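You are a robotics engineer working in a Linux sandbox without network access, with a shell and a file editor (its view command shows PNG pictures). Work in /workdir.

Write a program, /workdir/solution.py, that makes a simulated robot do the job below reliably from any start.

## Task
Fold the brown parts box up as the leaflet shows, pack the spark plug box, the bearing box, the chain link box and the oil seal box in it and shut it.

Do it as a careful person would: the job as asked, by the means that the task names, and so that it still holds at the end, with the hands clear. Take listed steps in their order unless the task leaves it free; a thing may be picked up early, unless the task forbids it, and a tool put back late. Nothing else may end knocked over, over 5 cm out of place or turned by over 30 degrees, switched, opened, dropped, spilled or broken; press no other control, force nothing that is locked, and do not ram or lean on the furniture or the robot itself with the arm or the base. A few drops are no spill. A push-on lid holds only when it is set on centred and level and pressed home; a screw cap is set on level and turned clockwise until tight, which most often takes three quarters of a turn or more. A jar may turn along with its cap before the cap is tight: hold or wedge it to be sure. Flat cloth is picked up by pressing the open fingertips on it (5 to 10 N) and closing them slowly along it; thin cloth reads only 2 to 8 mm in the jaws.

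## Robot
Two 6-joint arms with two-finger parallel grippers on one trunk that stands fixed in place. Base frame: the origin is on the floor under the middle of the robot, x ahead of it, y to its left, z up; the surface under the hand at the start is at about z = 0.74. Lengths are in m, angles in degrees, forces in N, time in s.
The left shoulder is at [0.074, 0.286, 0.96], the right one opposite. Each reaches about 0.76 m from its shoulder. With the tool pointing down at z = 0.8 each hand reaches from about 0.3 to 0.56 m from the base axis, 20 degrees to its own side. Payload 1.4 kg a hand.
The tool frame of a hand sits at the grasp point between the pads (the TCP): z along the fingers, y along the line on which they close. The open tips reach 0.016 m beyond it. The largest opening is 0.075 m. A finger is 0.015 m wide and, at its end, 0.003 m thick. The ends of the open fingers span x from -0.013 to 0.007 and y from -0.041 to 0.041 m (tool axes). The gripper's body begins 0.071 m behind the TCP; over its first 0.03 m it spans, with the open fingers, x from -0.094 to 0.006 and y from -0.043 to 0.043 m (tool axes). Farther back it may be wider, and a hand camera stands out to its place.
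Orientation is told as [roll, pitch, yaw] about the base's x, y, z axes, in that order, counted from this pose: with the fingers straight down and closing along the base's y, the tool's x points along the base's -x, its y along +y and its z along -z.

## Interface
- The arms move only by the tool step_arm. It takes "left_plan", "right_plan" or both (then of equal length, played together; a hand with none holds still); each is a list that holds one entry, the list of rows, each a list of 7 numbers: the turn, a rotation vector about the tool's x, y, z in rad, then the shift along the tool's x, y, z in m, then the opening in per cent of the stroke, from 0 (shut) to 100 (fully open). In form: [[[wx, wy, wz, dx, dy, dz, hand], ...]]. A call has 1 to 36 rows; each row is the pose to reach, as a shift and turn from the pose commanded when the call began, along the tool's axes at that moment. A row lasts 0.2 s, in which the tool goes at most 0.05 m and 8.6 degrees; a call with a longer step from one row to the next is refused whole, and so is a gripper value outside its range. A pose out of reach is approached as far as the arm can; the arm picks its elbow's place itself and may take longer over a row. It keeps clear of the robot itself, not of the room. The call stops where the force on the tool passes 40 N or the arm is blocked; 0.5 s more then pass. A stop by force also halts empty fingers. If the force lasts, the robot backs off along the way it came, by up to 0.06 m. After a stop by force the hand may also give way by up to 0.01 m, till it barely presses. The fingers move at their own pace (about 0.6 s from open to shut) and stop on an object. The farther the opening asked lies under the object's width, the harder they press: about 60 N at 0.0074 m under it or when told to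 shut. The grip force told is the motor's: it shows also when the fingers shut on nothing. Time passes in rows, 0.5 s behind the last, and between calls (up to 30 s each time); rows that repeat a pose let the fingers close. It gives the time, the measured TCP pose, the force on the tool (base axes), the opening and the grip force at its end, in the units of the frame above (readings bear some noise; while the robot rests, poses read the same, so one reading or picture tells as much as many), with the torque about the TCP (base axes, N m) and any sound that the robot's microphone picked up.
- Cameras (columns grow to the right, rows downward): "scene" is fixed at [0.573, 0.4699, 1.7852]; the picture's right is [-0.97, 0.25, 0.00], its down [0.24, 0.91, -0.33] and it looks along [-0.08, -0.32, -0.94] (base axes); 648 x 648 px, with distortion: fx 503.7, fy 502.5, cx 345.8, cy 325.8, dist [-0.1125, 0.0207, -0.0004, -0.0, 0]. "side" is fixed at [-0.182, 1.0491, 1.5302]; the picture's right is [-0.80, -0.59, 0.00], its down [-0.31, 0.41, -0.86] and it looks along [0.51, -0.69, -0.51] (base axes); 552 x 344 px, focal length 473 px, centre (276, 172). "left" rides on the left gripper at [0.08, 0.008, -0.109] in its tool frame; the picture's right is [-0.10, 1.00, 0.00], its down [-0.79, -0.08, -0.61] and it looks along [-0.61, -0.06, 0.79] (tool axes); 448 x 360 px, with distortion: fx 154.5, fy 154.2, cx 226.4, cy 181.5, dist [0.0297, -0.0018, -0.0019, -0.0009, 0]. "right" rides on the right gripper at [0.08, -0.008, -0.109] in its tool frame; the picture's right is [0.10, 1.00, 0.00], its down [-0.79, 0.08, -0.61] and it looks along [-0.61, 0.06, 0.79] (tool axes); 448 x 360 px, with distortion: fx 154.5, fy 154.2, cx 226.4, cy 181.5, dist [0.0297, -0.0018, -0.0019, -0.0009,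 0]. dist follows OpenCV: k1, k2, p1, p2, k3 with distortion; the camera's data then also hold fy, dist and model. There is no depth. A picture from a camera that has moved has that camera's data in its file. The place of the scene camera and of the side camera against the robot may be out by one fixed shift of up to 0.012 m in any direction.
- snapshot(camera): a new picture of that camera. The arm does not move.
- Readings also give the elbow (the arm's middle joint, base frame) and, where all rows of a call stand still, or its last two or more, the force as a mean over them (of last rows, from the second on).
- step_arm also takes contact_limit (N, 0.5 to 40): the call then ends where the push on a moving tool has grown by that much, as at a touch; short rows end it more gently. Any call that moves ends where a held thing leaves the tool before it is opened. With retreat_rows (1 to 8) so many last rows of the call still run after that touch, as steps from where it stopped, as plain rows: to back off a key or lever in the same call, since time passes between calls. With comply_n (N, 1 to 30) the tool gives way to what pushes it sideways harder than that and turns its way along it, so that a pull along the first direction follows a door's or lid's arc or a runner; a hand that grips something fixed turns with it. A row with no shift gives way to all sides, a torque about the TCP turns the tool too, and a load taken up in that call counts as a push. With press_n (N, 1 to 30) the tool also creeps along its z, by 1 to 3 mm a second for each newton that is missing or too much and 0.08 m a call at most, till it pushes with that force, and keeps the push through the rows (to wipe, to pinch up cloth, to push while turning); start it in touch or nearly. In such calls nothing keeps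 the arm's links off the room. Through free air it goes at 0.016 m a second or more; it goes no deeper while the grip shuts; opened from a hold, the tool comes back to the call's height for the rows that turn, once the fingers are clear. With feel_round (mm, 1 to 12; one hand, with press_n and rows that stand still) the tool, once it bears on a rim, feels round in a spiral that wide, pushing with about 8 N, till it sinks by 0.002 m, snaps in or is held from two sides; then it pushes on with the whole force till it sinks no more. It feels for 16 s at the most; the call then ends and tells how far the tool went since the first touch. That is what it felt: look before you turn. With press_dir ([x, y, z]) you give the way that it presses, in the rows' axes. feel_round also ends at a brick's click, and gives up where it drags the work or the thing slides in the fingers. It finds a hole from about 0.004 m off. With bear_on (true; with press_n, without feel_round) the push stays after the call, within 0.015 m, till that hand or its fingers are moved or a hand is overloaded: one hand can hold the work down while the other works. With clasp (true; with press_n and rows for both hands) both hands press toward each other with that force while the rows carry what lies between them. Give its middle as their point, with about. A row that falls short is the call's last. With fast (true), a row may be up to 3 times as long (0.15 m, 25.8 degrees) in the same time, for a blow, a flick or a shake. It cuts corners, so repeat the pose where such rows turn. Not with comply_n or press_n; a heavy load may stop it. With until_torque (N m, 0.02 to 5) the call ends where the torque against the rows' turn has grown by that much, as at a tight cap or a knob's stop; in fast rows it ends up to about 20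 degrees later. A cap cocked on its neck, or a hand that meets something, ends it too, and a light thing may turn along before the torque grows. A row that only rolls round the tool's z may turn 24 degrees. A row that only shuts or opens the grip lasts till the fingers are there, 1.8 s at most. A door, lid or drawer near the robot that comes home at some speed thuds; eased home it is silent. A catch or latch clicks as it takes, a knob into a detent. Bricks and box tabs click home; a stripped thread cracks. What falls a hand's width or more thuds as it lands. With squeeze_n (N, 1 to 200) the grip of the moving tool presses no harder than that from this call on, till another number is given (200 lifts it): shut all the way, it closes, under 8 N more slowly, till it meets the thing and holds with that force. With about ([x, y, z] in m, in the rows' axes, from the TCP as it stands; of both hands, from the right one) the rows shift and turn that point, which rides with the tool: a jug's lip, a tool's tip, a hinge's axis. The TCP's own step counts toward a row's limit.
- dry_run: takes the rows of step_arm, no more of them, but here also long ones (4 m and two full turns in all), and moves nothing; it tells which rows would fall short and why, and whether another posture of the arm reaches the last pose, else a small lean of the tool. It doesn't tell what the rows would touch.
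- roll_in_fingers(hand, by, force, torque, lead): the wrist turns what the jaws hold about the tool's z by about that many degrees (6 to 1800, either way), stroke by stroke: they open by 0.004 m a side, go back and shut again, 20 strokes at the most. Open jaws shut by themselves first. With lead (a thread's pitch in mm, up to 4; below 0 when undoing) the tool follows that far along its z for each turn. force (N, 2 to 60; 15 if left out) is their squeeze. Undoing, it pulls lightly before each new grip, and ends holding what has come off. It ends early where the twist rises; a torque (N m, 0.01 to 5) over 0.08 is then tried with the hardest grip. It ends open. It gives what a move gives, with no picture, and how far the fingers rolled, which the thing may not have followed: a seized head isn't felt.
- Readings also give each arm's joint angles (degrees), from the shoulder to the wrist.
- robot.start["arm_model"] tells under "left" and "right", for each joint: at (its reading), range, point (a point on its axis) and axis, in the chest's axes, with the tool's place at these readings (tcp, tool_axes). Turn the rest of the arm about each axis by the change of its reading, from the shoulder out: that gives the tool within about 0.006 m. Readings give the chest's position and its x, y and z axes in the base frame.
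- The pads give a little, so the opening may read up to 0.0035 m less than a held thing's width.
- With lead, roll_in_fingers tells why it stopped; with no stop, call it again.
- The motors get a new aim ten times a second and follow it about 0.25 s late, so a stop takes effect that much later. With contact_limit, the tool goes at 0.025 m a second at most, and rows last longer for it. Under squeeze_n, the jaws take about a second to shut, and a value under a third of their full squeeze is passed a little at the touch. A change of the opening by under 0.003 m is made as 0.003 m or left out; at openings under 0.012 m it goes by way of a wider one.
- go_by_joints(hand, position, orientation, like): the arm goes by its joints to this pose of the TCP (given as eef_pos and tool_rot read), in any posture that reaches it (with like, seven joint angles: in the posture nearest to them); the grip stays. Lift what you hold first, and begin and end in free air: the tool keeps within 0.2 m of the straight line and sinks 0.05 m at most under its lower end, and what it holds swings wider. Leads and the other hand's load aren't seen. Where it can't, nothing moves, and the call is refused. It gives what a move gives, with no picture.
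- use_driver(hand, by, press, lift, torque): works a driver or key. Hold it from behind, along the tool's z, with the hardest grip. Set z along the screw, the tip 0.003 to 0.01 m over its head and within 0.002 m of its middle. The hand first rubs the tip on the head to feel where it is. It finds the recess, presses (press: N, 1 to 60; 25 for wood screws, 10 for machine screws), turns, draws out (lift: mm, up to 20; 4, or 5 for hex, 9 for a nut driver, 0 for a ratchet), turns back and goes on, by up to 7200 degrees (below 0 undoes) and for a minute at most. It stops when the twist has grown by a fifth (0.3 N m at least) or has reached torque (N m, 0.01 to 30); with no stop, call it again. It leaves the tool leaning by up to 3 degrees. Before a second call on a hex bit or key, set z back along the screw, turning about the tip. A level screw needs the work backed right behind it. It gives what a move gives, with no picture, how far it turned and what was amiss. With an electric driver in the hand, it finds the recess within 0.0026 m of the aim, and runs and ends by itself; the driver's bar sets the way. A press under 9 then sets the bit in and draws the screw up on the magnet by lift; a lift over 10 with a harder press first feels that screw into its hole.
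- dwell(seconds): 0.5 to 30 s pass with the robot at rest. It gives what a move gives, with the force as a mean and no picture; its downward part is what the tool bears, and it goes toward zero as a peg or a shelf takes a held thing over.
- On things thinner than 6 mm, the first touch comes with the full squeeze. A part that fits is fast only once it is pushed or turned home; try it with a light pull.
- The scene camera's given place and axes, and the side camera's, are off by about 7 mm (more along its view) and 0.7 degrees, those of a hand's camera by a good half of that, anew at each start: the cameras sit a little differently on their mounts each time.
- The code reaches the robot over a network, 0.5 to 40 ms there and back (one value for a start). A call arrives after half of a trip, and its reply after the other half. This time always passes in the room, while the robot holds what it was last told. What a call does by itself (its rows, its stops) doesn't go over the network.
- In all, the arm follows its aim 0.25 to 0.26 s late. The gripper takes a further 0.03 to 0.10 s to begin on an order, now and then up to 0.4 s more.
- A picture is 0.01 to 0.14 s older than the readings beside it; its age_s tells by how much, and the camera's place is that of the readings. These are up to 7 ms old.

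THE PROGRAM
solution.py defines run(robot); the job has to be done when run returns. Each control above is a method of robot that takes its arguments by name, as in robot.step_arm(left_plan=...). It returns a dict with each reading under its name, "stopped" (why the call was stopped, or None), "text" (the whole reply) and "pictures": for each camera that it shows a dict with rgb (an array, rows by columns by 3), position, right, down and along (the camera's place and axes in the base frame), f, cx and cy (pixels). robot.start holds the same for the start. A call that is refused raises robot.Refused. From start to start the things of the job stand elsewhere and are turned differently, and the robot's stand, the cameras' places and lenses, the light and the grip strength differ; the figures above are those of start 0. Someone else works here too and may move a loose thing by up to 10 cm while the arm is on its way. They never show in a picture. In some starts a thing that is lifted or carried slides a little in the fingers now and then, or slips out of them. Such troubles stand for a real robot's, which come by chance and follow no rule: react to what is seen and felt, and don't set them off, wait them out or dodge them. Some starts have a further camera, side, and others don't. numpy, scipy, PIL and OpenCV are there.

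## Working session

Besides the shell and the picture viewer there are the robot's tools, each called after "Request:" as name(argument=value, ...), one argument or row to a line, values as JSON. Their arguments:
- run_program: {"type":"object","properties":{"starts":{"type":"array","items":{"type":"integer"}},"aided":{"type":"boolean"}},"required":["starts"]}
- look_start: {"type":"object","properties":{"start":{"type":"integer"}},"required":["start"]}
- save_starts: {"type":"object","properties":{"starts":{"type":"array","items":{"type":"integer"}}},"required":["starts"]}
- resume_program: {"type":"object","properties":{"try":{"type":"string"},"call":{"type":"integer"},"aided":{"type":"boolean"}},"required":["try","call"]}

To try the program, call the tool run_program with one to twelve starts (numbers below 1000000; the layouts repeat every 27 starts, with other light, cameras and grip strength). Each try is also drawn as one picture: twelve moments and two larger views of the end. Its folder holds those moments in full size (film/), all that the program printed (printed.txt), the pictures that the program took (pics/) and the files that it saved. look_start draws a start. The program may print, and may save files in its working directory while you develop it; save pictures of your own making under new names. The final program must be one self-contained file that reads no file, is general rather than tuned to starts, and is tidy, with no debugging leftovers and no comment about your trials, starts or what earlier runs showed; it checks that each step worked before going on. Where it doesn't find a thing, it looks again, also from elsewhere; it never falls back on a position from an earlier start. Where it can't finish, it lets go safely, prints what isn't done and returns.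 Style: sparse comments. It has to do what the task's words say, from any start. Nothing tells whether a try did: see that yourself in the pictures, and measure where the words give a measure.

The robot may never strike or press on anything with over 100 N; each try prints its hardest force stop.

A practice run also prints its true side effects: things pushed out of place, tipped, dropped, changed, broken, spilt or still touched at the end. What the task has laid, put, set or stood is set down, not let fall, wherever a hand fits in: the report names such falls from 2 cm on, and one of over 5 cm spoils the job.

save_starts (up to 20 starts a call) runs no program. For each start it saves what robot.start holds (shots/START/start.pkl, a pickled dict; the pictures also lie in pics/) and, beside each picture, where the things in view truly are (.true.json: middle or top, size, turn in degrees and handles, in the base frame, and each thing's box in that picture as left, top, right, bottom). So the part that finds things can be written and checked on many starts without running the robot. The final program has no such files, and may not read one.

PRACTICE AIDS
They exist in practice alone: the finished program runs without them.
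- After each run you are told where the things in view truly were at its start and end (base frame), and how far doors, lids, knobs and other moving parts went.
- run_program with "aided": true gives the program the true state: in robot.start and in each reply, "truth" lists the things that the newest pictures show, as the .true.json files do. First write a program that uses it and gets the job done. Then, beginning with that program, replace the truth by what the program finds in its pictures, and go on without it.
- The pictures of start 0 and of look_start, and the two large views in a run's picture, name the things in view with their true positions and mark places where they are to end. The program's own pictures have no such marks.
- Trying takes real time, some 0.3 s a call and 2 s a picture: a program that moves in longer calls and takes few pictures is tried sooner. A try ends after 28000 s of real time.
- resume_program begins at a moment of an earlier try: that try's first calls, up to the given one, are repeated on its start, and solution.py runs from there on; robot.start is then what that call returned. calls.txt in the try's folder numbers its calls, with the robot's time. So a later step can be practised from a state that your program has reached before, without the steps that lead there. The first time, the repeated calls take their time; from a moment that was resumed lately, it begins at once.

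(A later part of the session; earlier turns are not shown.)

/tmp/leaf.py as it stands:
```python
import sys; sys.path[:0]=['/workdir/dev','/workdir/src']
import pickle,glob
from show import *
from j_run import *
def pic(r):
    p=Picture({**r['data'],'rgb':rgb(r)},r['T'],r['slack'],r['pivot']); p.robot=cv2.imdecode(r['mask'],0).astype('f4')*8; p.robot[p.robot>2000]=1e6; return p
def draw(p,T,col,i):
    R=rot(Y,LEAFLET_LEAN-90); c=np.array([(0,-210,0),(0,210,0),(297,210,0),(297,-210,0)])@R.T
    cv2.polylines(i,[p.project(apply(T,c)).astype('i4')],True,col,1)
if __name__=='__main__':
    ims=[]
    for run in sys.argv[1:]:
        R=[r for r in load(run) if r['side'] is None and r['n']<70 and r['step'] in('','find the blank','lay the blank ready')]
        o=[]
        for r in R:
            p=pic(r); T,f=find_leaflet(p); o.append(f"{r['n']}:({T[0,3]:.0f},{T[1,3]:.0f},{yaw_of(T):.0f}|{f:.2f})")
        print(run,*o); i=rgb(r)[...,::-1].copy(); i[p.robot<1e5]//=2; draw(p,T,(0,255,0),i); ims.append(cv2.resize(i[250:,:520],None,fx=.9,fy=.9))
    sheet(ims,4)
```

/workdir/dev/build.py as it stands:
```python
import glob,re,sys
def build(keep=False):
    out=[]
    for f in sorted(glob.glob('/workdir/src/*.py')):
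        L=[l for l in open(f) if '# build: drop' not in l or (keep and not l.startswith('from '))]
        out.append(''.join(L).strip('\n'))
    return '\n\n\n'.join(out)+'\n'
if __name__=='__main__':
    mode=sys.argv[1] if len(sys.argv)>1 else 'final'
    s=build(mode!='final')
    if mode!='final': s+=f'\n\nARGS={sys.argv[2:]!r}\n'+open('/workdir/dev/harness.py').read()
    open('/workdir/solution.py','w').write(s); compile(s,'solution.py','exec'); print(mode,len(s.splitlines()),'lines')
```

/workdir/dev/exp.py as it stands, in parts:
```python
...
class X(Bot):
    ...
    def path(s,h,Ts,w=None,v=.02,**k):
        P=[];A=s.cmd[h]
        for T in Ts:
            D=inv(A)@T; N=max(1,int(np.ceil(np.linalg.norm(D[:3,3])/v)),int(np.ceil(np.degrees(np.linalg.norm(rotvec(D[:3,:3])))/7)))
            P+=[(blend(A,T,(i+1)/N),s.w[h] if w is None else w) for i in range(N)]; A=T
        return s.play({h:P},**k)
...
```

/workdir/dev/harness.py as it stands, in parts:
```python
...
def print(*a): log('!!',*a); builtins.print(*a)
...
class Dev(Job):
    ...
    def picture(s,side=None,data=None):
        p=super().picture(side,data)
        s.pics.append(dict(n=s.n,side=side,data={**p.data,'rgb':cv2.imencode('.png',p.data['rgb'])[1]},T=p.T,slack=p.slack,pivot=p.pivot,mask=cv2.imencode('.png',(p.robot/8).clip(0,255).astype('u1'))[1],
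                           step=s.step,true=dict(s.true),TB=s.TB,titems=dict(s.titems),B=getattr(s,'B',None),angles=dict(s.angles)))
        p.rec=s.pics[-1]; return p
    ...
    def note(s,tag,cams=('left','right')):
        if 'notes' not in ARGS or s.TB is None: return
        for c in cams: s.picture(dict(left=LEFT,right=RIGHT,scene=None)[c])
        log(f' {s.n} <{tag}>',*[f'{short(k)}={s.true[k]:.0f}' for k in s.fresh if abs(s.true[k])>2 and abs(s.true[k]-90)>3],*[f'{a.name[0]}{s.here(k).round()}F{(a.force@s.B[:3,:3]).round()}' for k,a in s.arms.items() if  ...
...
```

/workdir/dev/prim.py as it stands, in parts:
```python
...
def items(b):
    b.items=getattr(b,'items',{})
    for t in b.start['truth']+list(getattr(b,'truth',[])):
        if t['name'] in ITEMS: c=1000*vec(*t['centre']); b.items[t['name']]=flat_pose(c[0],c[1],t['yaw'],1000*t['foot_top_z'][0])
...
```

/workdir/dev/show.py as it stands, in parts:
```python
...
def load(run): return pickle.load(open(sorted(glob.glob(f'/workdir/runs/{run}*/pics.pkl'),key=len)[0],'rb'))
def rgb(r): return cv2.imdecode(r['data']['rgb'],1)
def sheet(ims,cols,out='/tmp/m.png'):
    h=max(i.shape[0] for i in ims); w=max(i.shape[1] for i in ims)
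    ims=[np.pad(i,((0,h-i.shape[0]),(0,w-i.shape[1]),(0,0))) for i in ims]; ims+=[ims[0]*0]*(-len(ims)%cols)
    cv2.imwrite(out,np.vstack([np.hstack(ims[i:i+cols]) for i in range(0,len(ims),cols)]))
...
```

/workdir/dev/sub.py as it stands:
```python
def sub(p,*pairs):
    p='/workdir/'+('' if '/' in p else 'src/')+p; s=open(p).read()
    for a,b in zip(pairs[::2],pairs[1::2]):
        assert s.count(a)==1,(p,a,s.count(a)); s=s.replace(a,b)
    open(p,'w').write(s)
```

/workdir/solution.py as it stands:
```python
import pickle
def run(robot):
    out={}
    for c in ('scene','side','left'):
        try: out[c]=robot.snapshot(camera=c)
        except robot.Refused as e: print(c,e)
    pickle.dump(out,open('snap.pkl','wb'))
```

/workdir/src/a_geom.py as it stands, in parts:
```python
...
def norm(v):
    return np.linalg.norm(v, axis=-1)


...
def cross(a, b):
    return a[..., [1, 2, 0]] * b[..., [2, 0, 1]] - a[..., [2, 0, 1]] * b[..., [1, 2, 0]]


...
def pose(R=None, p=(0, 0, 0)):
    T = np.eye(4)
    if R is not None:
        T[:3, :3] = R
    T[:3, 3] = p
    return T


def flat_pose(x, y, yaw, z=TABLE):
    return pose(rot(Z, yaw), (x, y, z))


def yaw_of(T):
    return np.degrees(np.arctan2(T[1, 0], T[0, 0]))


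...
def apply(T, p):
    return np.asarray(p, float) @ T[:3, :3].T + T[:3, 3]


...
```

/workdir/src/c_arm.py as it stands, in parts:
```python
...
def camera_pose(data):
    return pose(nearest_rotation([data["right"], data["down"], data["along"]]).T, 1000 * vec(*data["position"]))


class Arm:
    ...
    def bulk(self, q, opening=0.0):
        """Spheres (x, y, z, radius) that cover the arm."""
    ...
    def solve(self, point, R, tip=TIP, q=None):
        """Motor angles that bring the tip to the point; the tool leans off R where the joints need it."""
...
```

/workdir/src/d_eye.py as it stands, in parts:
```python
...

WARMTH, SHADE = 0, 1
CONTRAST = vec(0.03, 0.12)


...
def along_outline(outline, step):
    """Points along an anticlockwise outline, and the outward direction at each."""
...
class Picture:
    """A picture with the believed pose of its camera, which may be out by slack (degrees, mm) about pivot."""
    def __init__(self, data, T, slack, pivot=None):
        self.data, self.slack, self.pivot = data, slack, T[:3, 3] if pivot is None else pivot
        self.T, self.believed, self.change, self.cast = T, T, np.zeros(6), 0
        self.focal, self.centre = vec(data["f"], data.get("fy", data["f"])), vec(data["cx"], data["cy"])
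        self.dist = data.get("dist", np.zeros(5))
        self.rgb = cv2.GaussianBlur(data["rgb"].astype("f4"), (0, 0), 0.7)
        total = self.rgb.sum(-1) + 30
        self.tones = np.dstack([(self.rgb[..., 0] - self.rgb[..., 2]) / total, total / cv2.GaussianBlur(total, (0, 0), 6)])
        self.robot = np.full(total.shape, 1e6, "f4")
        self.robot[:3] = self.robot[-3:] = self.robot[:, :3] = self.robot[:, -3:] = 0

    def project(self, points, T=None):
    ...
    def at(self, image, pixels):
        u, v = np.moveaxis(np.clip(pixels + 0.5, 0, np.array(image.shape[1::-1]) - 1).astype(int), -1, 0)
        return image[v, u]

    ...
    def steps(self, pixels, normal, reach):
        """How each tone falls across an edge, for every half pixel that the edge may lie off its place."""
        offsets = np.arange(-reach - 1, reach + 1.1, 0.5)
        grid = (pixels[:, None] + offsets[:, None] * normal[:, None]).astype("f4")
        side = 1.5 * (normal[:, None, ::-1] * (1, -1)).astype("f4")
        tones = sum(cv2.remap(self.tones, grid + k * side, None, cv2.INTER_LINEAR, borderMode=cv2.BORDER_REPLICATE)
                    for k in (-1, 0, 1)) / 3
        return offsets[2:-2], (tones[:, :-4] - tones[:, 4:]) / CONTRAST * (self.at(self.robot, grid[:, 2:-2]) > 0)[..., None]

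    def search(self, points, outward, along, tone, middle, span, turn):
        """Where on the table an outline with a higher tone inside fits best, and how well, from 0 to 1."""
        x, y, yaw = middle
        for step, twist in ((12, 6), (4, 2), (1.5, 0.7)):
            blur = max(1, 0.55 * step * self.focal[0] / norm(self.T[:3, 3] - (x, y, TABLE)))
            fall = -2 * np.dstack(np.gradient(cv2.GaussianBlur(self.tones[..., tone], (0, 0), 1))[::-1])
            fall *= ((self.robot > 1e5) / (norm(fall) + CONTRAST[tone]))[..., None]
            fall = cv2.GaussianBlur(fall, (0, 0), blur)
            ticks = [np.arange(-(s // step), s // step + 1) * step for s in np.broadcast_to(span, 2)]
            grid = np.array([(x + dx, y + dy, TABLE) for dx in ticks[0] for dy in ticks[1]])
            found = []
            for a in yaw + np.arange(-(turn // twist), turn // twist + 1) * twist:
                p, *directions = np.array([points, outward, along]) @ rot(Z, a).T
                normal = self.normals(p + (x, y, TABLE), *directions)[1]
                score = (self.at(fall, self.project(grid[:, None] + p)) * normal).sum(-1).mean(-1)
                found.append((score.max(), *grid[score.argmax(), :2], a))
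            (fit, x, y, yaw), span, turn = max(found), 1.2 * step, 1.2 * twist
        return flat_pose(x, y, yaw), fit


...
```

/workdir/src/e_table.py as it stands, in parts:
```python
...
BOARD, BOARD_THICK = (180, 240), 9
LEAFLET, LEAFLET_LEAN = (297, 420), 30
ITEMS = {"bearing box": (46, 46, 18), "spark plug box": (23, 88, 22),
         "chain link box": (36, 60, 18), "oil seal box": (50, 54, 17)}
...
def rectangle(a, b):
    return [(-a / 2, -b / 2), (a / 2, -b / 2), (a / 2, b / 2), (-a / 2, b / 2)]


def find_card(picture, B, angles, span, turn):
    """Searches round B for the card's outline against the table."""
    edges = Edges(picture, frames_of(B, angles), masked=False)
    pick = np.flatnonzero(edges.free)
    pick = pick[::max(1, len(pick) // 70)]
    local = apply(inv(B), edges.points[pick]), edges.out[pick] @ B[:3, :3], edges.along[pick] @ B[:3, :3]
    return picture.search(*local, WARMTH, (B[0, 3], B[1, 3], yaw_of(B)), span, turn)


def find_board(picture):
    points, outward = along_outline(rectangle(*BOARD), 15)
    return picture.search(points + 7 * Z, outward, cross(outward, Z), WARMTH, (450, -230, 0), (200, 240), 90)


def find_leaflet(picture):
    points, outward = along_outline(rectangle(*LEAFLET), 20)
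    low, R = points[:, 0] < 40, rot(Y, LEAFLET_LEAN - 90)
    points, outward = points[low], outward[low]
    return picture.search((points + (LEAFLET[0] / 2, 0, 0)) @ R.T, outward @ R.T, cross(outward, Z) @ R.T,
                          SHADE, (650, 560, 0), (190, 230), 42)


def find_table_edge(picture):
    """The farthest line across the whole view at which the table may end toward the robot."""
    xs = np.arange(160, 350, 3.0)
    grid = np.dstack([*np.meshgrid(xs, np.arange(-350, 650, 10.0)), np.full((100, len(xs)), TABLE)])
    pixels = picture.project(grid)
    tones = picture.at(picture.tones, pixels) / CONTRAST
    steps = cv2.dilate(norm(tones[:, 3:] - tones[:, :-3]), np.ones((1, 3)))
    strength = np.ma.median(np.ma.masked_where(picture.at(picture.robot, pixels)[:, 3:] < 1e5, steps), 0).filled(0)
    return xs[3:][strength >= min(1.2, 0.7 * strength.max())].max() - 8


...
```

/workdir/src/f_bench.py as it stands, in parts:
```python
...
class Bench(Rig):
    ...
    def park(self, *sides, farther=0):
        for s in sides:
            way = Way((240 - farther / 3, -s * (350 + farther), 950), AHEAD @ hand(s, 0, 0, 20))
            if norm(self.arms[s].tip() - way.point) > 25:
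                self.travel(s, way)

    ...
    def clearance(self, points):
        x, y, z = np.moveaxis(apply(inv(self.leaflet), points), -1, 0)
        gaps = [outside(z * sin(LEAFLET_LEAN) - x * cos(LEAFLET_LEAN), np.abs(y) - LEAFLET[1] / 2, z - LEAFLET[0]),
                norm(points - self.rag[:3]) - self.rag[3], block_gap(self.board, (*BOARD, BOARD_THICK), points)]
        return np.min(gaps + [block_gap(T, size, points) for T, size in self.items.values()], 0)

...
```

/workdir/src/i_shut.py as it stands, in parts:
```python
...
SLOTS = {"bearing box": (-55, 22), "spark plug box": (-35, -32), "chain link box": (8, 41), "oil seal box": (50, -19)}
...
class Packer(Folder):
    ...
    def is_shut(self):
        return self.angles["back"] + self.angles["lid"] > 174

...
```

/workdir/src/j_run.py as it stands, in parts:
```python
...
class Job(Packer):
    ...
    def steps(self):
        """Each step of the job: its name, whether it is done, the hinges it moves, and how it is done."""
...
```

View /tmp/m.png

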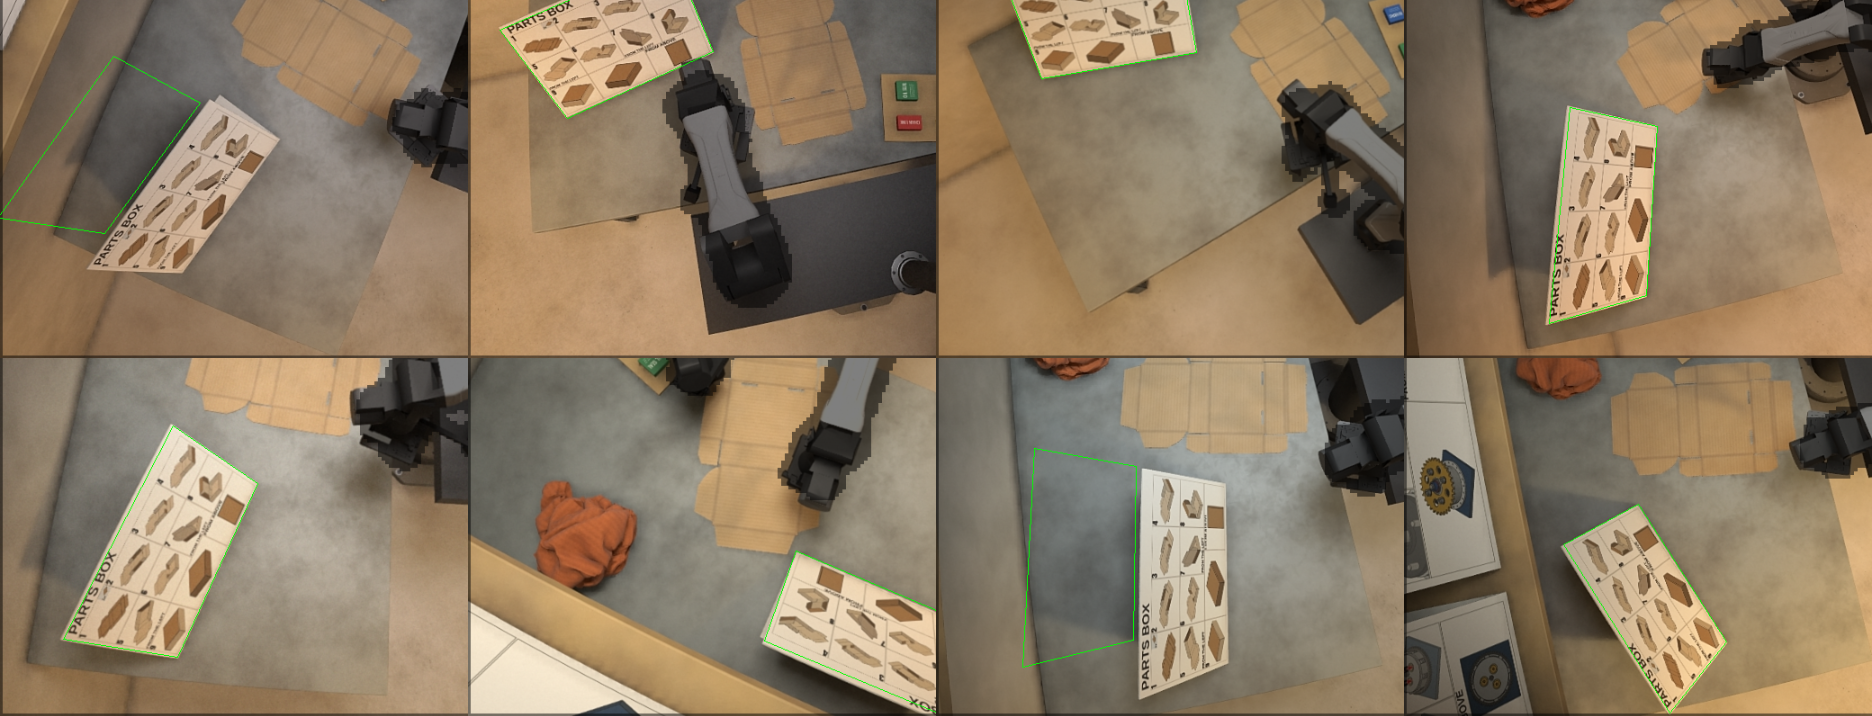

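```bash
cd /workdir; cat dev/sub.py; PYTHONPATH=dev python - <<'E'
from sub import sub
sub('d_eye.py','''WARMTH, SHADE = 0, 1
CONTRAST = vec(0.03, 0.12)
''','''WARMTH, SHADE = 0, 1
''',
'''        self.tones = np.dstack([(self.rgb[..., 0] - self.rgb[..., 2]) / total, total / cv2.GaussianBlur(total, (0, 0), 6)])
''','''        self.warmth = (self.rgb[..., 0] - self.rgb[..., 2]) / total / 0.03
        self.tones = np.dstack([self.warmth, total / cv2.GaussianBlur(total, (0, 0), 6) / 0.12])
''',
'(tones[:, :-4] - tones[:, 4:]) / CONTRAST * (','(tones[:, :-4] - tones[:, 4:]) * (',
'def search(self, points, outward, along, tone, middle, span, turn):','def search(self, tone, points, outward, along, middle, span, turn):',
'cv2.GaussianBlur(self.tones[..., tone], (0, 0), 1)','cv2.GaussianBlur(tone, (0, 0), 1)',
'(norm(fall) + CONTRAST[tone])','(norm(fall) + 1)')
sub('e_table.py','picture.search(*local, WARMTH, (B','picture.search(picture.warmth, *local, (B',
'picture.search(points + 7 * Z, outward, cross(outward, Z), WARMTH, (450','picture.search(picture.warmth, points + 7 * Z, outward, cross(outward, Z), (450',
'''    low, R = points[:, 0] < 40, rot(Y, LEAFLET_LEAN - 90)
    points, outward = points[low], outward[low]
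    return picture.search((points + (LEAFLET[0] / 2, 0, 0)) @ R.T, outward @ R.T, cross(outward, Z) @ R.T,
                          SHADE, (650, 560, 0), (190, 230), 42)
''','''    paper, R = cv2.morphologyEx(np.log(picture.rgb[..., 1] + 10) / 0.2, cv2.MORPH_CLOSE, np.ones((5, 5))), rot(Y, LEAFLET_LEAN - 90)
    return picture.search(paper, (points + (LEAFLET[0] / 2, 0, 0)) @ R.T, outward @ R.T, cross(outward, Z) @ R.T,
                          (650, 560, 0), (190, 230), 42)
''','picture.at(picture.tones, pixels) / CONTRAST','picture.at(picture.tones, pixels)')
E
grep -n "CONTRAST\|tones" src/*.py | cut -c1-140; python /tmp/leaf.py 072_start5 072_start6 072_start7 072_start9 072_start10 072_start21 072_start23 072_start26
cat > /tmp/leaf2.py <<'E'
import sys; sys.path[:0]=['/tmp']
from leaf import *
import e_table
def sp(s):
    st=pickle.load(open(f'/workdir/shots/{s}/start.pkl','rb')); d=st['pictures']['scene']; return Picture(d,camera_pose(d),None)
if __name__=='__main__':
  P=[sp(s) for s in range(0,12)]
  for H,W,lean in ((297,420,30),(307,430,30),(317,430,30),(307,430,25),(307,430,35),(317,440,30),(302,425,30),(307,430,28),(307,430,32)):
    e_table.LEAFLET=(H,W); e_table.LEAFLET_LEAN=lean
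    print(H,W,lean,np.mean([e_table.find_leaflet(p)[1] for p in P]).round(3))
E
python /tmp/leaf2.py
```

```text
def sub(p,*pairs):
    p='/workdir/'+('' if '/' in p else 'src/')+p; s=open(p).read()
    for a,b in zip(pairs[::2],pairs[1::2]):
        assert s.count(a)==1,(p,a,s.count(a)); s=s.replace(a,b)
    open(p,'w').write(s)
src/d_eye.py:38:        self.tones = np.dstack([self.warmth, total / cv2.GaussianBlur(total, (0, 0), 6) / 0.12])
src/d_eye.py:95:        tones = sum(cv2.remap(self.tones, grid + k * side, None, cv2.INTER_LINEAR, borderMode=cv2.BORDER_REPLICATE)
src/d_eye.py:97:        return offsets[2:-2], (tones[:, :-4] - tones[:, 4:]) * (self.at(self.robot, grid[:, 2:-2]) > 0)[..., None]
src/e_table.py:43:    tones = picture.at(picture.tones, pixels)
src/e_table.py:44:    steps = cv2.dilate(norm(tones[:, 3:] - tones[:, :-3]), np.ones((1, 3)))
072_start5 0:(608,700,-14|0.30) 3:(608,700,-14|0.30) 4:(602,690,-13|0.35) 19:(602,690,-13|0.35) 22:(604,689,-14|0.37) 28:(605,688,-14|0.38) 33:(604,689,-14|0.36) 64:(604,689,-14|0.36)
072_start6 0:(532,540,16|0.31) 3:(532,540,16|0.32) 4:(532,540,15|0.43) 19:(534,540,15|0.43) 22:(524,547,15|0.34) 30:(522,546,15|0.38) 35:(522,546,15|0.42) 66:(524,547,15|0.42)
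072_start7 0:(772,580,-20|0.47) 3:(772,580,-20|0.47) 4:(772,578,-20|0.51) 19:(772,578,-20|0.51) 22:(784,598,-21|0.46) 30:(784,598,-21|0.46) 35:(784,598,-21|0.46) 66:(784,598,-21|0.46)
072_start9 0:(742,504,-16|0.26) 3:(742,504,-16|0.26) 4:(728,489,-16|0.34) 19:(728,489,-16|0.34) 22:(724,488,-15|0.35) 33:(724,488,-15|0.35) 38:(724,488,-15|0.35) 49:(724,488,-15|0.35) 54:(724,488,-15|0.35) 64:(724,488,-15|0.35) 69:(724,488,-15|0.35)
072_start10 0:(640,600,-20|0.43) 3:(640,600,-20|0.44) 4:(644,604,-20|0.36) 19:(644,604,-20|0.36) 22:(632,603,-20|0.37) 31:(631,601,-19|0.37) 36:(631,601,-19|0.37) 67:(631,601,-19|0.37)
072_start21 0:(650,630,-11|0.25) 3:(650,630,-11|0.25) 4:(646,629,-11|0.27) 19:(646,629,-11|0.27) 22:(650,618,-11|0.28) 33:(668,605,-6|0.29) 38:(668,605,-6|0.29) 49:(696,592,1|0.31) 54:(696,592,1|0.31) 65:(702,588,3|0.31)
072_start23 0:(585,515,-9|0.30) 3:(585,515,-9|0.30) 4:(582,510,-9|0.34) 19:(582,510,-9|0.34) 20:(582,506,-11|0.36) 51:(582,506,-11|0.36)
072_start26 0:(680,560,21|0.37) 3:(680,560,21|0.37) 4:(680,557,21|0.44) 19:(680,557,21|0.44) 22:(673,564,21|0.43) 28:(673,564,21|0.42) 33:(673,564,21|0.43) 64:(673,564,21|0.43)
297 420 30 0.343
307 430 30 0.438
317 430 30 0.35
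307 430 25 0.29
307 430 35 0.288
317 440 30 0.3
302 425 30 0.43
307 430 28 0.368
307 430 32 0.366
```

```bash
cd /workdir; PYTHONPATH=dev python - <<'E'
from sub import sub
sub('e_table.py','LEAFLET, LEAFLET_LEAN = (297, 420), 30','LEAFLET, LEAFLET_LEAN = (305, 428), 30')
E
cat > /tmp/relay.py <<'E'
import sys; sys.path[:0]=['/tmp']
from leaf2 import *
L=pickle.load(open('/workdir/dev/layouts.pkl','rb')); ims=[]
for s in range(40):
    p=sp(s); T,f=find_leaflet(p); i=p.data['rgb'][...,::-1].copy(); draw(p,T,(0,255,0),i); c=p.project(apply(T,(70,0,130)))
    ims.append(cv2.resize(cv2.getRectSubPix(i,(360,360),tuple(map(float,c))),None,fx=.5,fy=.5,interpolation=cv2.INTER_AREA))
    print(s,f'({T[0,3]:.0f},{T[1,3]:.0f},{yaw_of(T):.0f}|{f:.2f})',end=' ')
    if s<len(L): L[s]['leaflet']=T
sheet(ims,10); pickle.dump(L,open('/workdir/dev/layouts.pkl','wb'))
E
python /tmp/relay.py
cat > dev/dry.py <<'E'
"""Plays the job offline on the saved layouts with a perfect robot; tells the worst clearance, lean and arm gap of each step."""
import sys,pickle,time
sys.path[:0]=['/workdir/src','/workdir/dev']
import i_shut
from j_run import *
np.set_printoptions(precision=0,suppress=True,linewidth=200)
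L=pickle.load(open('/workdir/dev/layouts.pkl','rb'))
class Dry(Job):
    def __init__(b,s):
        class Rb: start=pickle.load(open(f'/workdir/shots/{s}/start.pkl','rb'))
        Rig.__init__(b,Rb); l=L[s]; b.B=l['B']; b.board,b.leaflet,b.rag,b.edge=l['board'],l['leaflet'],l['rag'],l['edge']
        b.angles,b.fixed,b.packed={n:0.0 for n in HINGES if n!='top'},set(),set()
        b.items={n:r for n,r in l['items'].items() if r}; b.sighted=True
        for t in l['truth']:
            T=flat_pose(*1000*vec(*t['centre'][:2]),t['yaw']) if 'yaw' in t else None
            if t['name']=='order board': b.board=T
            if t['name'] in ITEMS: b.items[t['name']]=(pose(None,9*Z)@T,vec(*ITEMS[t['name']]))
        for n in ITEMS:
            if n not in b.items: b.packed.add(n)
        b.hidden=set(b.packed); b.reset()
    def reset(b): b.w=dict(near=99,lean=0,gap=99,miss=0); b.who={}
    def mark(b,k,v,s):
        if (v>b.w[k]) if k in('lean','miss') else (v<b.w[k]):
            b.w[k]=v; b.who[k]='LR'[s>0]+':'+[f.function for f in __import__('inspect').stack(0)[2:9] if f.function not in('go','move','play','plan','travel','<dictcomp>','steer','follow')][0]
    def call(b,c,**k):
        for a in b.arms.values(): a.q=a.goal; a.width=max(a.opening,getattr(b,'held',2.5) if a.side==RIGHT else 2.5); a.force=vec(0,0,20)
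        return {'stopped':None}
    def picture(b,*a,**k): return None
    def calibrate(b,v): b.park(*BOTH)
    def locate(b,p,expect=None,**k): b.angles.update(expect or {}); return p
    def plan(b,side,ways):
        a=b.arms[side]; q=a.goal
        for w in ways: q,m,e=a.solve(w.point,w.R,w.tip,q); b.mark('lean',e,side); b.mark('miss',m,side)
        return super().plan(side,ways)
    def play(b,plans,**o):
        n=max(map(len,plans.values())); Q=lambda k,i: plans[k][min(i,len(plans[k])-1)][0] if k in plans else b.arms[k].q
        for i in range(n-1,-1,-3):
            S={k:b.arms[k].bulk(Q(k,i)) for k in BOTH}; b.mark('gap',gap(S[-1],S[1]),list(plans)[0])
            for k in plans:
                s=S[k][2*len(FINGER):] if b.step=='pack' else S[k]; s=s[s[:,3]>0]; s=s[s[:,3]!=b.arms[k].load]; b.mark('near',(b.clearance(s[:,:3])-s[:,3]).min(),k)
        super().play(plans,**o)
    def roll_front(b): b.clicks=2; super().roll_front()
    def pack(b,name):
        item=b.items[name]; b.held=item[1][0]-1
        i_shut.find_item=lambda p,n,f,near: item if norm(near[:2]-item[0][:2,3])<1 else (b.B@flat_pose(*SLOTS[n],90,3),item[1])
        super().pack(name); b.packed.add(name); b.items.pop(name,0); b.held=2.5
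def one(s):
    b=Dry(s); o=[]; last=None; t=time.time(); i=0
    while True:
        left=[st for st in b.steps() if not st[1]]
        if not left or b.is_shut(): break
        name,_,h,action,*args=left[0]; b.step=action.__name__; b.reset(); i+=1
        try: action(*args)
        except Failed as e: o.append(f'FAIL {name}: {e}'); break
        here=f'({b.B[0,3]:.0f},{b.B[1,3]:.0f},{yaw_of(b.B):.0f})'
        if here!=last: o.append(b.step[:7]+here); last=here
        o+=[f'{k}{v:.0f}@{b.who[k]}' for k,v in b.w.items() if dict(near=v<4,lean=v>LEAN,gap=v<18,miss=v>2)[k]]
        if i>25: o.append('LOOP'); break
    return f'{s} '+' '.join(dict.fromkeys(o))+f' {time.time()-t:.0f}s'
LEAN=12
if __name__=='__main__':
    from multiprocessing import Pool
    for r in Pool(2).imap(one,[int(a) for a in sys.argv[1:]] or range(27)): print(r,flush=True)
E
OMP_NUM_THREADS=1 python dev/dry.py 0 5 10 26
```

```text
0 (608,432,2|0.46) 1 (552,436,5|0.40) 2 (716,530,-5|0.53) 3 (540,516,0|0.23) 4 (646,562,-18|0.49) 5 (602,696,-15|0.45) 6 (532,542,15|0.52) 7 (768,582,-21|0.50) 8 (682,498,-8|0.46) 9 (730,496,-16|0.39) 10 (636,600,-20|0.41) 11 (676,502,4|0.50) 12 (696,429,19|0.50) 13 (750,410,3|0.52) 14 (670,446,15|0.52) 15 (706,478,11|0.40) 16 (634,570,10|0.53) 17 (628,574,-1|0.26) 18 (726,455,-7|0.49) 19 (664,382,14|0.51) 20 (624,537,9|0.45) 21 (648,634,-13|0.34) 22 (644,622,-6|0.50) 23 (580,512,-10|0.48) 24 (656,686,-1|0.45) 25 (538,550,13|0.41) 26 (678,558,21|0.52) 27 (608,448,1|0.40) 28 (521,416,5|0.41) 29 (708,532,-5|0.56) 30 (614,518,-11|0.53) 31 (656,549,-17|0.49) 32 (596,686,-15|0.46) 33 (556,542,15|0.46) 34 (750,616,-19|0.27) 35 (688,504,-7|0.46) 36 (710,490,-15|0.48) 37 (630,586,-19|0.40) 38 (696,504,4|0.47) 39 (708,438,18|0.51) multiprocessing.pool.RemoteTraceback: 
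"""
Traceback (most recent call last):
  File "/workdir/dev/dry.py", line 48, in one
    b=Dry(s); o=[]; last=None; t=time.time(); i=0
  File "/workdir/dev/dry.py", line 15, in __init__
    T=flat_pose(*1000*vec(*t['centre'][:2]),t['yaw']) if 'yaw' in t else None
                           ~^^^^^^^^^^
KeyError: 'centre'
"""

The above exception was the direct cause of the following exception:

Traceback (most recent call last):
  File "/workdir/dev/dry.py", line 63, in <module>
    for r in Pool(2).imap(one,[int(a) for a in sys.argv[1:]] or range(27)): print(r,flush=True)
             ~~~~~~~~~~~~^^^^^^^^^^^^^^^^^^^^^^^^^^^^^^^^^^^^^^^^^^^^^^^^^
KeyError: 'centre'
```

View /tmp/m.png

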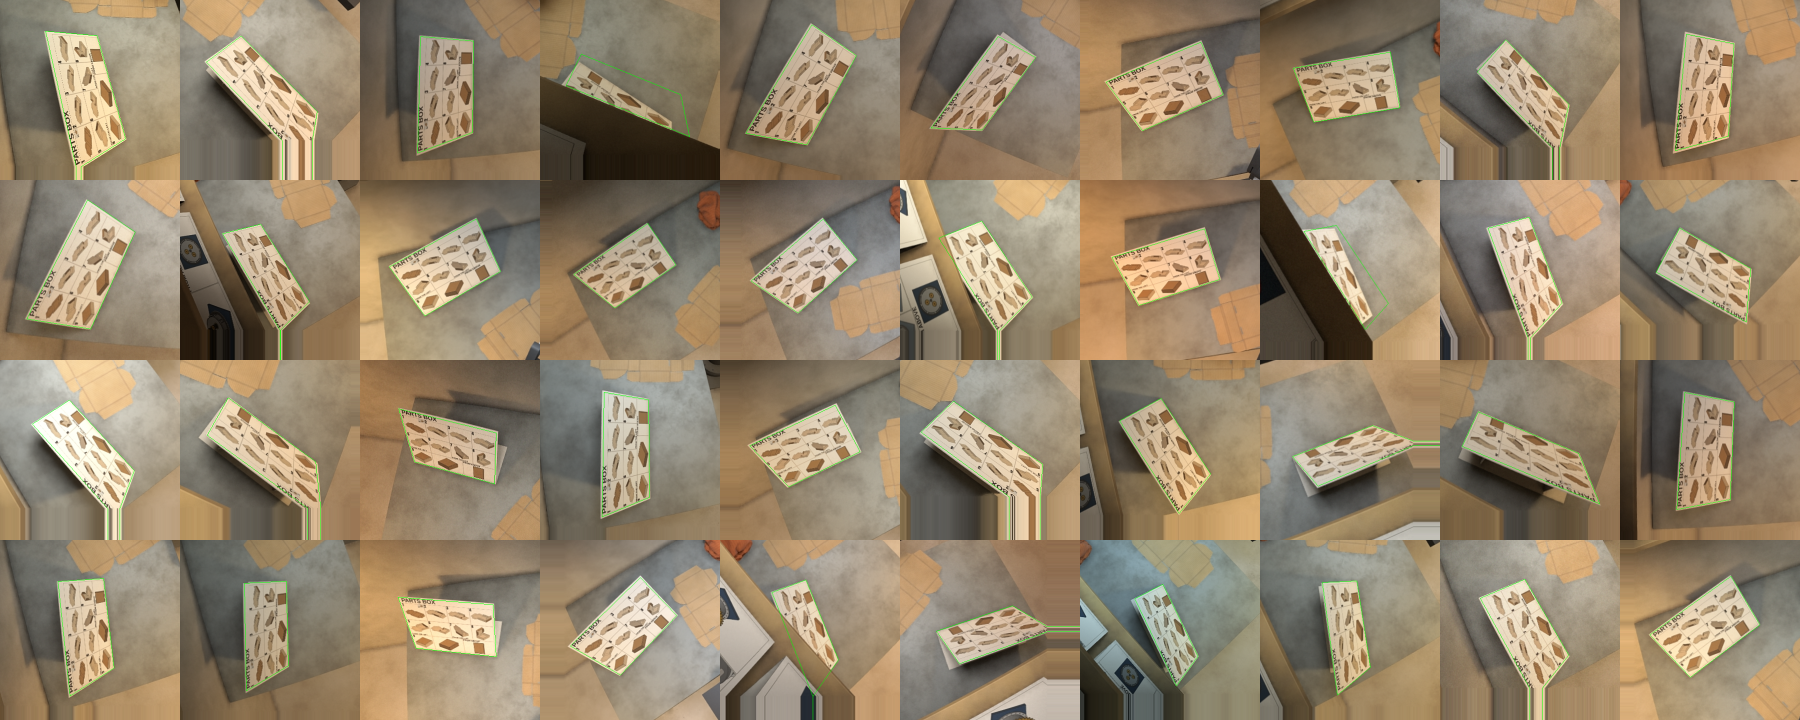

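```bash
cd /workdir; PYTHONPATH=dev python - <<'E'
from sub import sub
sub('e_table.py','''    points, outward = along_outline(rectangle(*LEAFLET), 20)
''','''    """Leaves the top edge out, which a cupboard may hide."""
    points, outward = along_outline(rectangle(*LEAFLET), 20)
    points, outward = points[points[:, 0] < 100], outward[points[:, 0] < 100]
''')
sub('dev/dry.py',"if 'yaw' in t else None","if 'yaw' in t and 'centre' in t else None")
E
python /tmp/relay.py; python /tmp/leaf.py 072_start5 072_start6 072_start9 072_start21 072_start23 | cut -c1-200; OMP_NUM_THREADS=1 python dev/dry.py 0 5 10 26
```

```text
0 (606,432,2|0.43) 1 (553,436,5|0.39) 2 (716,530,-5|0.51) 3 (610,520,-11|0.33) 4 (646,562,-18|0.47) 5 (600,696,-15|0.41) 6 (530,544,14|0.53) 7 (770,582,-21|0.50) 8 (680,498,-9|0.46) 9 (726,496,-16|0.45) 10 (640,602,-21|0.40) 11 (676,503,3|0.48) 12 (696,429,19|0.50) 13 (750,410,3|0.50) 14 (672,446,15|0.50) 15 (706,478,11|0.45) 16 (632,570,10|0.52) 17 (680,579,-11|0.34) 18 (724,455,-7|0.48) 19 (664,382,14|0.48) 20 (624,538,9|0.43) 21 (646,634,-13|0.40) 22 (644,622,-6|0.48) 23 (578,512,-10|0.44) 24 (654,686,-1|0.43) 25 (538,550,13|0.41) 26 (676,560,20|0.49) 27 (605,446,1|0.42) 28 (518,416,4|0.41) 29 (708,532,-5|0.53) 30 (616,518,-11|0.49) 31 (654,549,-17|0.48) 32 (598,687,-15|0.43) 33 (556,542,15|0.47) 34 (752,616,-20|0.36) 35 (688,504,-7|0.41) 36 (708,492,-16|0.45) 37 (630,584,-19|0.37) 38 (696,504,4|0.46) 39 (708,438,18|0.51) 072_start5 0:(600,696,-15|0.41) 3:(600,696,-15|0.42) 4:(600,692,-15|0.42) 19:(600,692,-15|0.42) 22:(600,688,-15|0.44) 28:(600,688,-15|0.46) 33:(601,688,-15|0.42) 64:(601,688,-15|0.42)
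072_start6 0:(530,544,14|0.53) 3:(530,544,14|0.54) 4:(528,540,14|0.51) 19:(530,542,14|0.48) 22:(518,546,14|0.35) 30:(518,546,14|0.45) 35:(518,545,15|0.51) 66:(518,546,14|0.49)
072_start9 0:(726,496,-16|0.45) 3:(726,496,-16|0.45) 4:(724,491,-17|0.50) 19:(724,491,-17|0.51) 22:(722,490,-16|0.50) 33:(722,490,-16|0.50) 38:(722,490,-16|0.50) 49:(722,490,-16|0.50) 54:(722,490,-16|
072_start21 0:(646,634,-13|0.40) 3:(646,634,-13|0.40) 4:(644,633,-13|0.40) 19:(644,633,-13|0.40) 22:(648,620,-13|0.40) 33:(666,610,-8|0.44) 38:(666,610,-8|0.43) 49:(692,594,-1|0.45) 54:(692,594,-1|0.4
072_start23 0:(578,512,-10|0.44) 3:(578,512,-10|0.44) 4:(578,510,-10|0.44) 19:(578,510,-10|0.44) 20:(580,504,-11|0.44) 51:(580,504,-11|0.44)multiprocessing.pool.RemoteTraceback: 
"""
Traceback (most recent call last):
  File "/workdir/dev/dry.py", line 53, in one
    try: action(*args)
         ~~~~~~^^^^^^^
  File "/workdir/src/h_fold.py", line 105, in fold_ear
    self.note("ear", ("left" if s < 0 else "right",))  # build: drop
    ^^^^^^^^^
AttributeError: 'Dry' object has no attribute 'note'. Did you mean: 'route'?
"""

The above exception was the direct cause of the following exception:

Traceback (most recent call last):
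  File "/workdir/dev/dry.py", line 63, in <module>
    for r in Pool(2).imap(one,[int(a) for a in sys.argv[1:]] or range(27)): print(r,flush=True)
             ~~~~~~~~~~~~^^^^^^^^^^^^^^^^^^^^^^^^^^^^^^^^^^^^^^^^^^^^^^^^^
AttributeError: 'Dry' object has no attribute 'note'
```

```bash
cd /workdir; PYTHONPATH=dev python - <<'E'
from sub import sub
sub('dev/dry.py',"    def picture(b,","    def note(b,*a): pass\n    spoil=note\n    def picture(b,","class Dry(Job):","import builtins; builtins.log=lambda *a: None\nclass Dry(Job):")
E
OMP_NUM_THREADS=1 timeout 570 python dev/dry.py 0 5 10 26 1 6 7 19 23 24
```

```text
0 prepare(460,28,-90) fold_ea(385,-4,-80) near-1@L:raise_back crease(325,-4,-70) shut(385,-4,-80) near0@L:shut 26s
5 prepare(460,220,-100) fold_ea(355,172,-90) near-11@L:raise_back lean13@R:set_down crease(310,132,-80) near-4@L:crease near-5@L:hoist shut(370,156,-80) near-10@L:shut 49s
10 prepare(460,108,-90) fold_ea(370,84,-90) near-19@L:raise_back crease(340,12,-80) crease(340,44,-80) near-11@L:hoist shut(370,60,-90) 28s
26 prepare(460,188,-90) fold_ea(370,140,-80) lean14@R:fold_ear crease(370,84,-80) crease(325,140,-80) near-3@R:crease shut(370,124,-90) 45s
1 prepare(460,60,-90) fold_ea(385,-4,-70) near1@L:raise_back crease(295,-4,-70) shut(355,-20,-80) near-10@L:shut 28s
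6 prepare(460,92,-90) fold_ea(385,52,-90) near-8@L:raise_back crease(310,68,-90) near-10@L:crease near3@L:hoist shut(385,52,-90) near-8@L:shut 26s
7 prepare(460,140,-90) fold_ea(370,92,-90) crease(325,100,-90) near-2@R:crease shut(370,92,-90) 26s
19 prepare(460,-4,-90) fold_ea(385,-4,-90) crease(325,-4,-90) shut(385,-4,-90) 25s
23 prepare(458,84,-102) near-3@L:fold_side fold_ea(385,-4,-70) near-19@L:raise_back crease(310,-20,-80) near-8@L:crease near-16@L:hoist shut(385,-4,-80) near-20@L:shut 25s
24 prepare(460,180,-90) fold_ea(370,132,-90) crease(310,116,-90) crease(340,108,-80) shut(370,124,-90) 35s
```

```bash
cd /workdir; for s in 2 6 9 23 10 21; do n=$(grep -m1 "SHUT THE LID" runs/072_start$s/log.txt | cut -d' ' -f1); echo "== $s $n"; dev/lc 072_start$s $n $((n+52)) 190 | sed -E 's/ (Lbe|Rbe|front|inner|Ls|Rs|Lfe|Rfe)=[-0-9/]+//g' | head -16; done
```

```text
== 2 438
 438 crease box(348,51,-88) err(3,3,-1.4) back=7/13 lid=4/-2 flap=82/74 Lw=98/94 Rw=100/96
438 t=691 cpu=83 SHUT THE LID
 place [385. 68. -90.] 0.2s
 442 stay box(348,50,-88) err(3,3,-1.1) back=8/13 lid=4 flap=82 Lw=97/94 Rw=100
 448 shift box(383,70,-91) err(3,2,-0.6) back=7/9 flap=82 Lw=97/94 Rw=100
 452 stay box(382,69,-91) err(4,1,-0.5) back=6 flap=82/74 Lw=96/94 Rw=100
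 461 shut box(386,70,-91) err(2,4,-0.1) back=93/90 lid=57/62 flap=82/74 Lw=96/94 Rw=100/96
 471 inspect box(384,68,-89) err(4,1,-0.3) back=51 lid=45/47 flap=88/74 Lw=96/94 Rw=100
 471 inspect box(384,68,-89) err(4,1,-0.3) back=51 lid=46 flap=88 Lw=96 Rw=100
!! shut the lid: the lid has sprung up
 476 inspect box(384,68,-89) err(4,1,-0.3) back=51 lid=46/47 flap=87/74 Lw=96/94 Rw=100
 476 inspect box(384,68,-89) err(4,1,-0.3) back=50 lid=46 flap=87 Lw=96 Rw=100
476 t=754 cpu=93 SHUT THE LID
 480 stay box(384,68,-89) err(4,1,-0.2) back=50 lid=46/47 flap=87 Lw=96/94 Rw=100/96
 489 shut box(348,69,-61) err(14,-0,5.4) back=89/72 lid=55/57 flap=87/74 Lw=96/93 Rw=100/94
== 6 438
 438 crease box(313,58,-88) err(-6,-7,0.6) back=2/3 flap=55/57 Lw=98/95 Rw=95/95
438 t=723 cpu=76 SHUT THE LID
 442 stay box(313,58,-88) err(-6,-7,0.6) back=3/3 flap=55/57 Lw=98/95 Rw=96/95
 446 hoist box(313,58,-88) err(-6,-7,0.6) back=13/13 flap=56/58 Lw=98/95 Rw=97/95
 place [400. 52. -90.] 0.3s
 449 stay box(312,57,-88) err(-5,-8,0.8) back=13/13 flap=57 Lw=97/95 Rw=98
 455 shift box(401,53,-90) err(-7,-7,0.8) back=12/13 flap=58 Lw=97/94 Rw=98
 459 stay box(401,53,-90) err(-7,-7,0.7) back=13 flap=58 Lw=96/94 Rw=98
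 468 shut box(402,52,-90) err(-6,-6,0.8) back=91/90 lid=59/59 flap=58/58 Lw=97/94 Rw=98/94
 478 inspect box(407,53,-89) err(-7,-7,1.1) back=4 lid=91 flap=88/50 Lw=97/94 Rw=98
 484 inspect box(407,53,-89) err(-7,-7,1.2) back=4 lid=91/47 flap=88/50 Lw=97/94 Rw=98/94
!! shut the lid: the lid has sprung up
 489 inspect box(407,53,-89) err(-7,-7,1.2) back=5 lid=91 flap=47/50 Lw=97/94 Rw=98
== 9 432
 432 crease box(366,13,-81) err(-2,-3,0.2) back=3/3 flap=58/62 Lw=98/95 Rw=95/95
432 t=682 cpu=82 SHUT THE LID
 436 stay box(366,12,-81) err(-2,-3,-0.1) back=3/3 flap=58/62 Lw=98/95 Rw=96/95
 near things -6 call 437
 440 hoist box(366,12,-81) err(-3,-3,0.8) back=13/13 flap=58/62 Lw=98/95 Rw=97/95
 444 stay box(365,12,-81) err(-2,-4,0.9) back=13 flap=58/62 Lw=98/95 Rw=98
 453 shut box(365,10,-81) err(-1,-4,0.9) back=91/90 lid=58/57 flap=58/62 Lw=98/95 Rw=98/95
 463 inspect box(363,4,-81) err(-2,-5,-0.1) back=47 lid=42 flap=88/63 Lw=98/95 Rw=98/95
 463 inspect box(364,4,-81) err(-2,-4,-0.1) back=47 lid=42 flap=88 Lw=98 Rw=98
!! shut the lid: the lid has sprung up
 468 inspect box(364,4,-81) err(-2,-4,-0.1) back=48 lid=42 flap=54/63 Lw=98/95 Rw=98/95
 468 inspect box(364,4,-81) err(-2,-4,-0.1) back=48 lid=42 flap=52 Lw=98 Rw=98
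468 t=745 cpu=92 SHUT THE LID
 472 stay box(364,4,-81) err(-2,-4,-0.2) back=48 lid=42/41 flap=52 Lw=97/95 Rw=98/95
 481 shut box(365,6,-82) err(-3,-3,-1.1) back=89/90 lid=61/64 flap=53/63 Lw=97/95 Rw=97/95
== 23 383
 383 crease box(327,-19,-71) err(6,4,-1.2) back=3/3 flap=57/59 Lw=98/94 Rw=96/95
383 t=639 cpu=71 SHUT THE LID
 near things -1 call 385
 387 stay box(328,-19,-71) err(6,4,-1.0) back=2/3 flap=57/45 Lw=98/94 Rw=97/95
 near things -28 call 388
 391 hoist box(328,-19,-71) err(6,4,-1.0) back=14/14 flap=57/59 Lw=97/94 Rw=98/95
 place [370. -12. -80.] 0.3s
 394 stay box(327,-19,-71) err(5,3,-1.1) back=14/14 flap=57 Lw=97/94 Rw=98
 400 shift box(370,-12,-80) err(6,5,-0.9) back=13/13 flap=58 Lw=97/94 Rw=98
 near things -2 call 401
 404 stay box(370,-12,-80) err(7,5,-0.7) back=13 flap=57/59 Lw=96/94 Rw=99
 413 shut box(370,-13,-80) err(7,4,-0.9) back=90/90 lid=58/58 flap=59/59 Lw=96/94 Rw=98/95
 423 inspect box(369,-17,-80) err(7,4,-1.0) back=49 lid=45 flap=88 Lw=96/94 Rw=98/95
 423 inspect box(369,-17,-80) err(7,4,-1.0) back=49 lid=44 flap=88 Lw=96 Rw=98
!! shut the lid: the lid has sprung up
 428 inspect box(370,-17,-80) err(7,4,-1.0) back=50 lid=44 flap=49 Lw=95/94 Rw=98/95
== 10 395
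 395 crease box(352,47,-81) err(-1,-6,0.1) back=2/3 flap=67/68 Lw=104/95 Rw=95/94
395 t=642 cpu=71 SHUT THE LID
 399 stay box(352,47,-81) err(-1,-6,-0.3) back=2/3 flap=67/68 Lw=104/95 Rw=96/94
 near things 1 call 400
 403 hoist box(351,48,-81) err(-2,-6,-0.1) back=12/13 flap=67/68 Lw=104/95 Rw=97/94
 407 stay box(351,48,-81) err(-2,-6,-0.1) back=12 flap=67/68 Lw=104/95 Rw=97
 416 shut box(350,47,-80) err(-1,-7,0.7) back=90/90 lid=59/59 flap=68/68 Lw=104/95 Rw=97/94
 426 inspect box(350,46,-81) err(-0,-7,0.3) back=87 lid=93/92 flap=88/88 Lw=104/95 Rw=97
 432 inspect box(350,47,-81) err(-1,-7,0.2) back=87/88 lid=91/92 flap=88/88 Lw=104/95 Rw=97/94
END 434 t=714 undone []
== 21 412
 412 crease box(325,118,-89) err(0,-4,0.3) back=4/3 flap=64/69 Lw=97/95 Rw=96/94
412 t=665 cpu=84 SHUT THE LID
 416 stay box(325,118,-89) err(0,-4,0.1) back=4/3 flap=64/69 Lw=96/95 Rw=97/94
 420 hoist box(325,118,-89) err(0,-4,-0.0) back=13/13 flap=64/69 Lw=96/95 Rw=98/94
 place [370. 116. -90.] 0.3s
 423 stay box(325,118,-89) err(0,-4,-0.0) back=13/13 flap=64 Lw=96/95 Rw=98
 429 shift box(368,116,-90) err(-1,-3,-0.4) back=12/12 flap=64 Lw=96/95 Rw=98
 433 stay box(368,115,-90) err(0,-3,-0.3) back=13 flap=63/69 Lw=96/95 Rw=98
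 442 shut box(369,115,-90) err(0,-3,0.3) back=92/90 lid=59/61 flap=63/69 Lw=95/95 Rw=98/94
 452 inspect box(365,115,-89) err(1,-5,0.2) back=85 lid=91/91 flap=88/88 Lw=95/95 Rw=98
 458 inspect box(365,115,-89) err(1,-5,0.1) back=86/87 lid=91/91 flap=88/88 Lw=95/95 Rw=98/94
END 460 t=756 undone []
```

```bash
cd /workdir; python dev/build.py dev notes once trace ck=072_start9/ck_432
```

```text
dev 1891 lines
```

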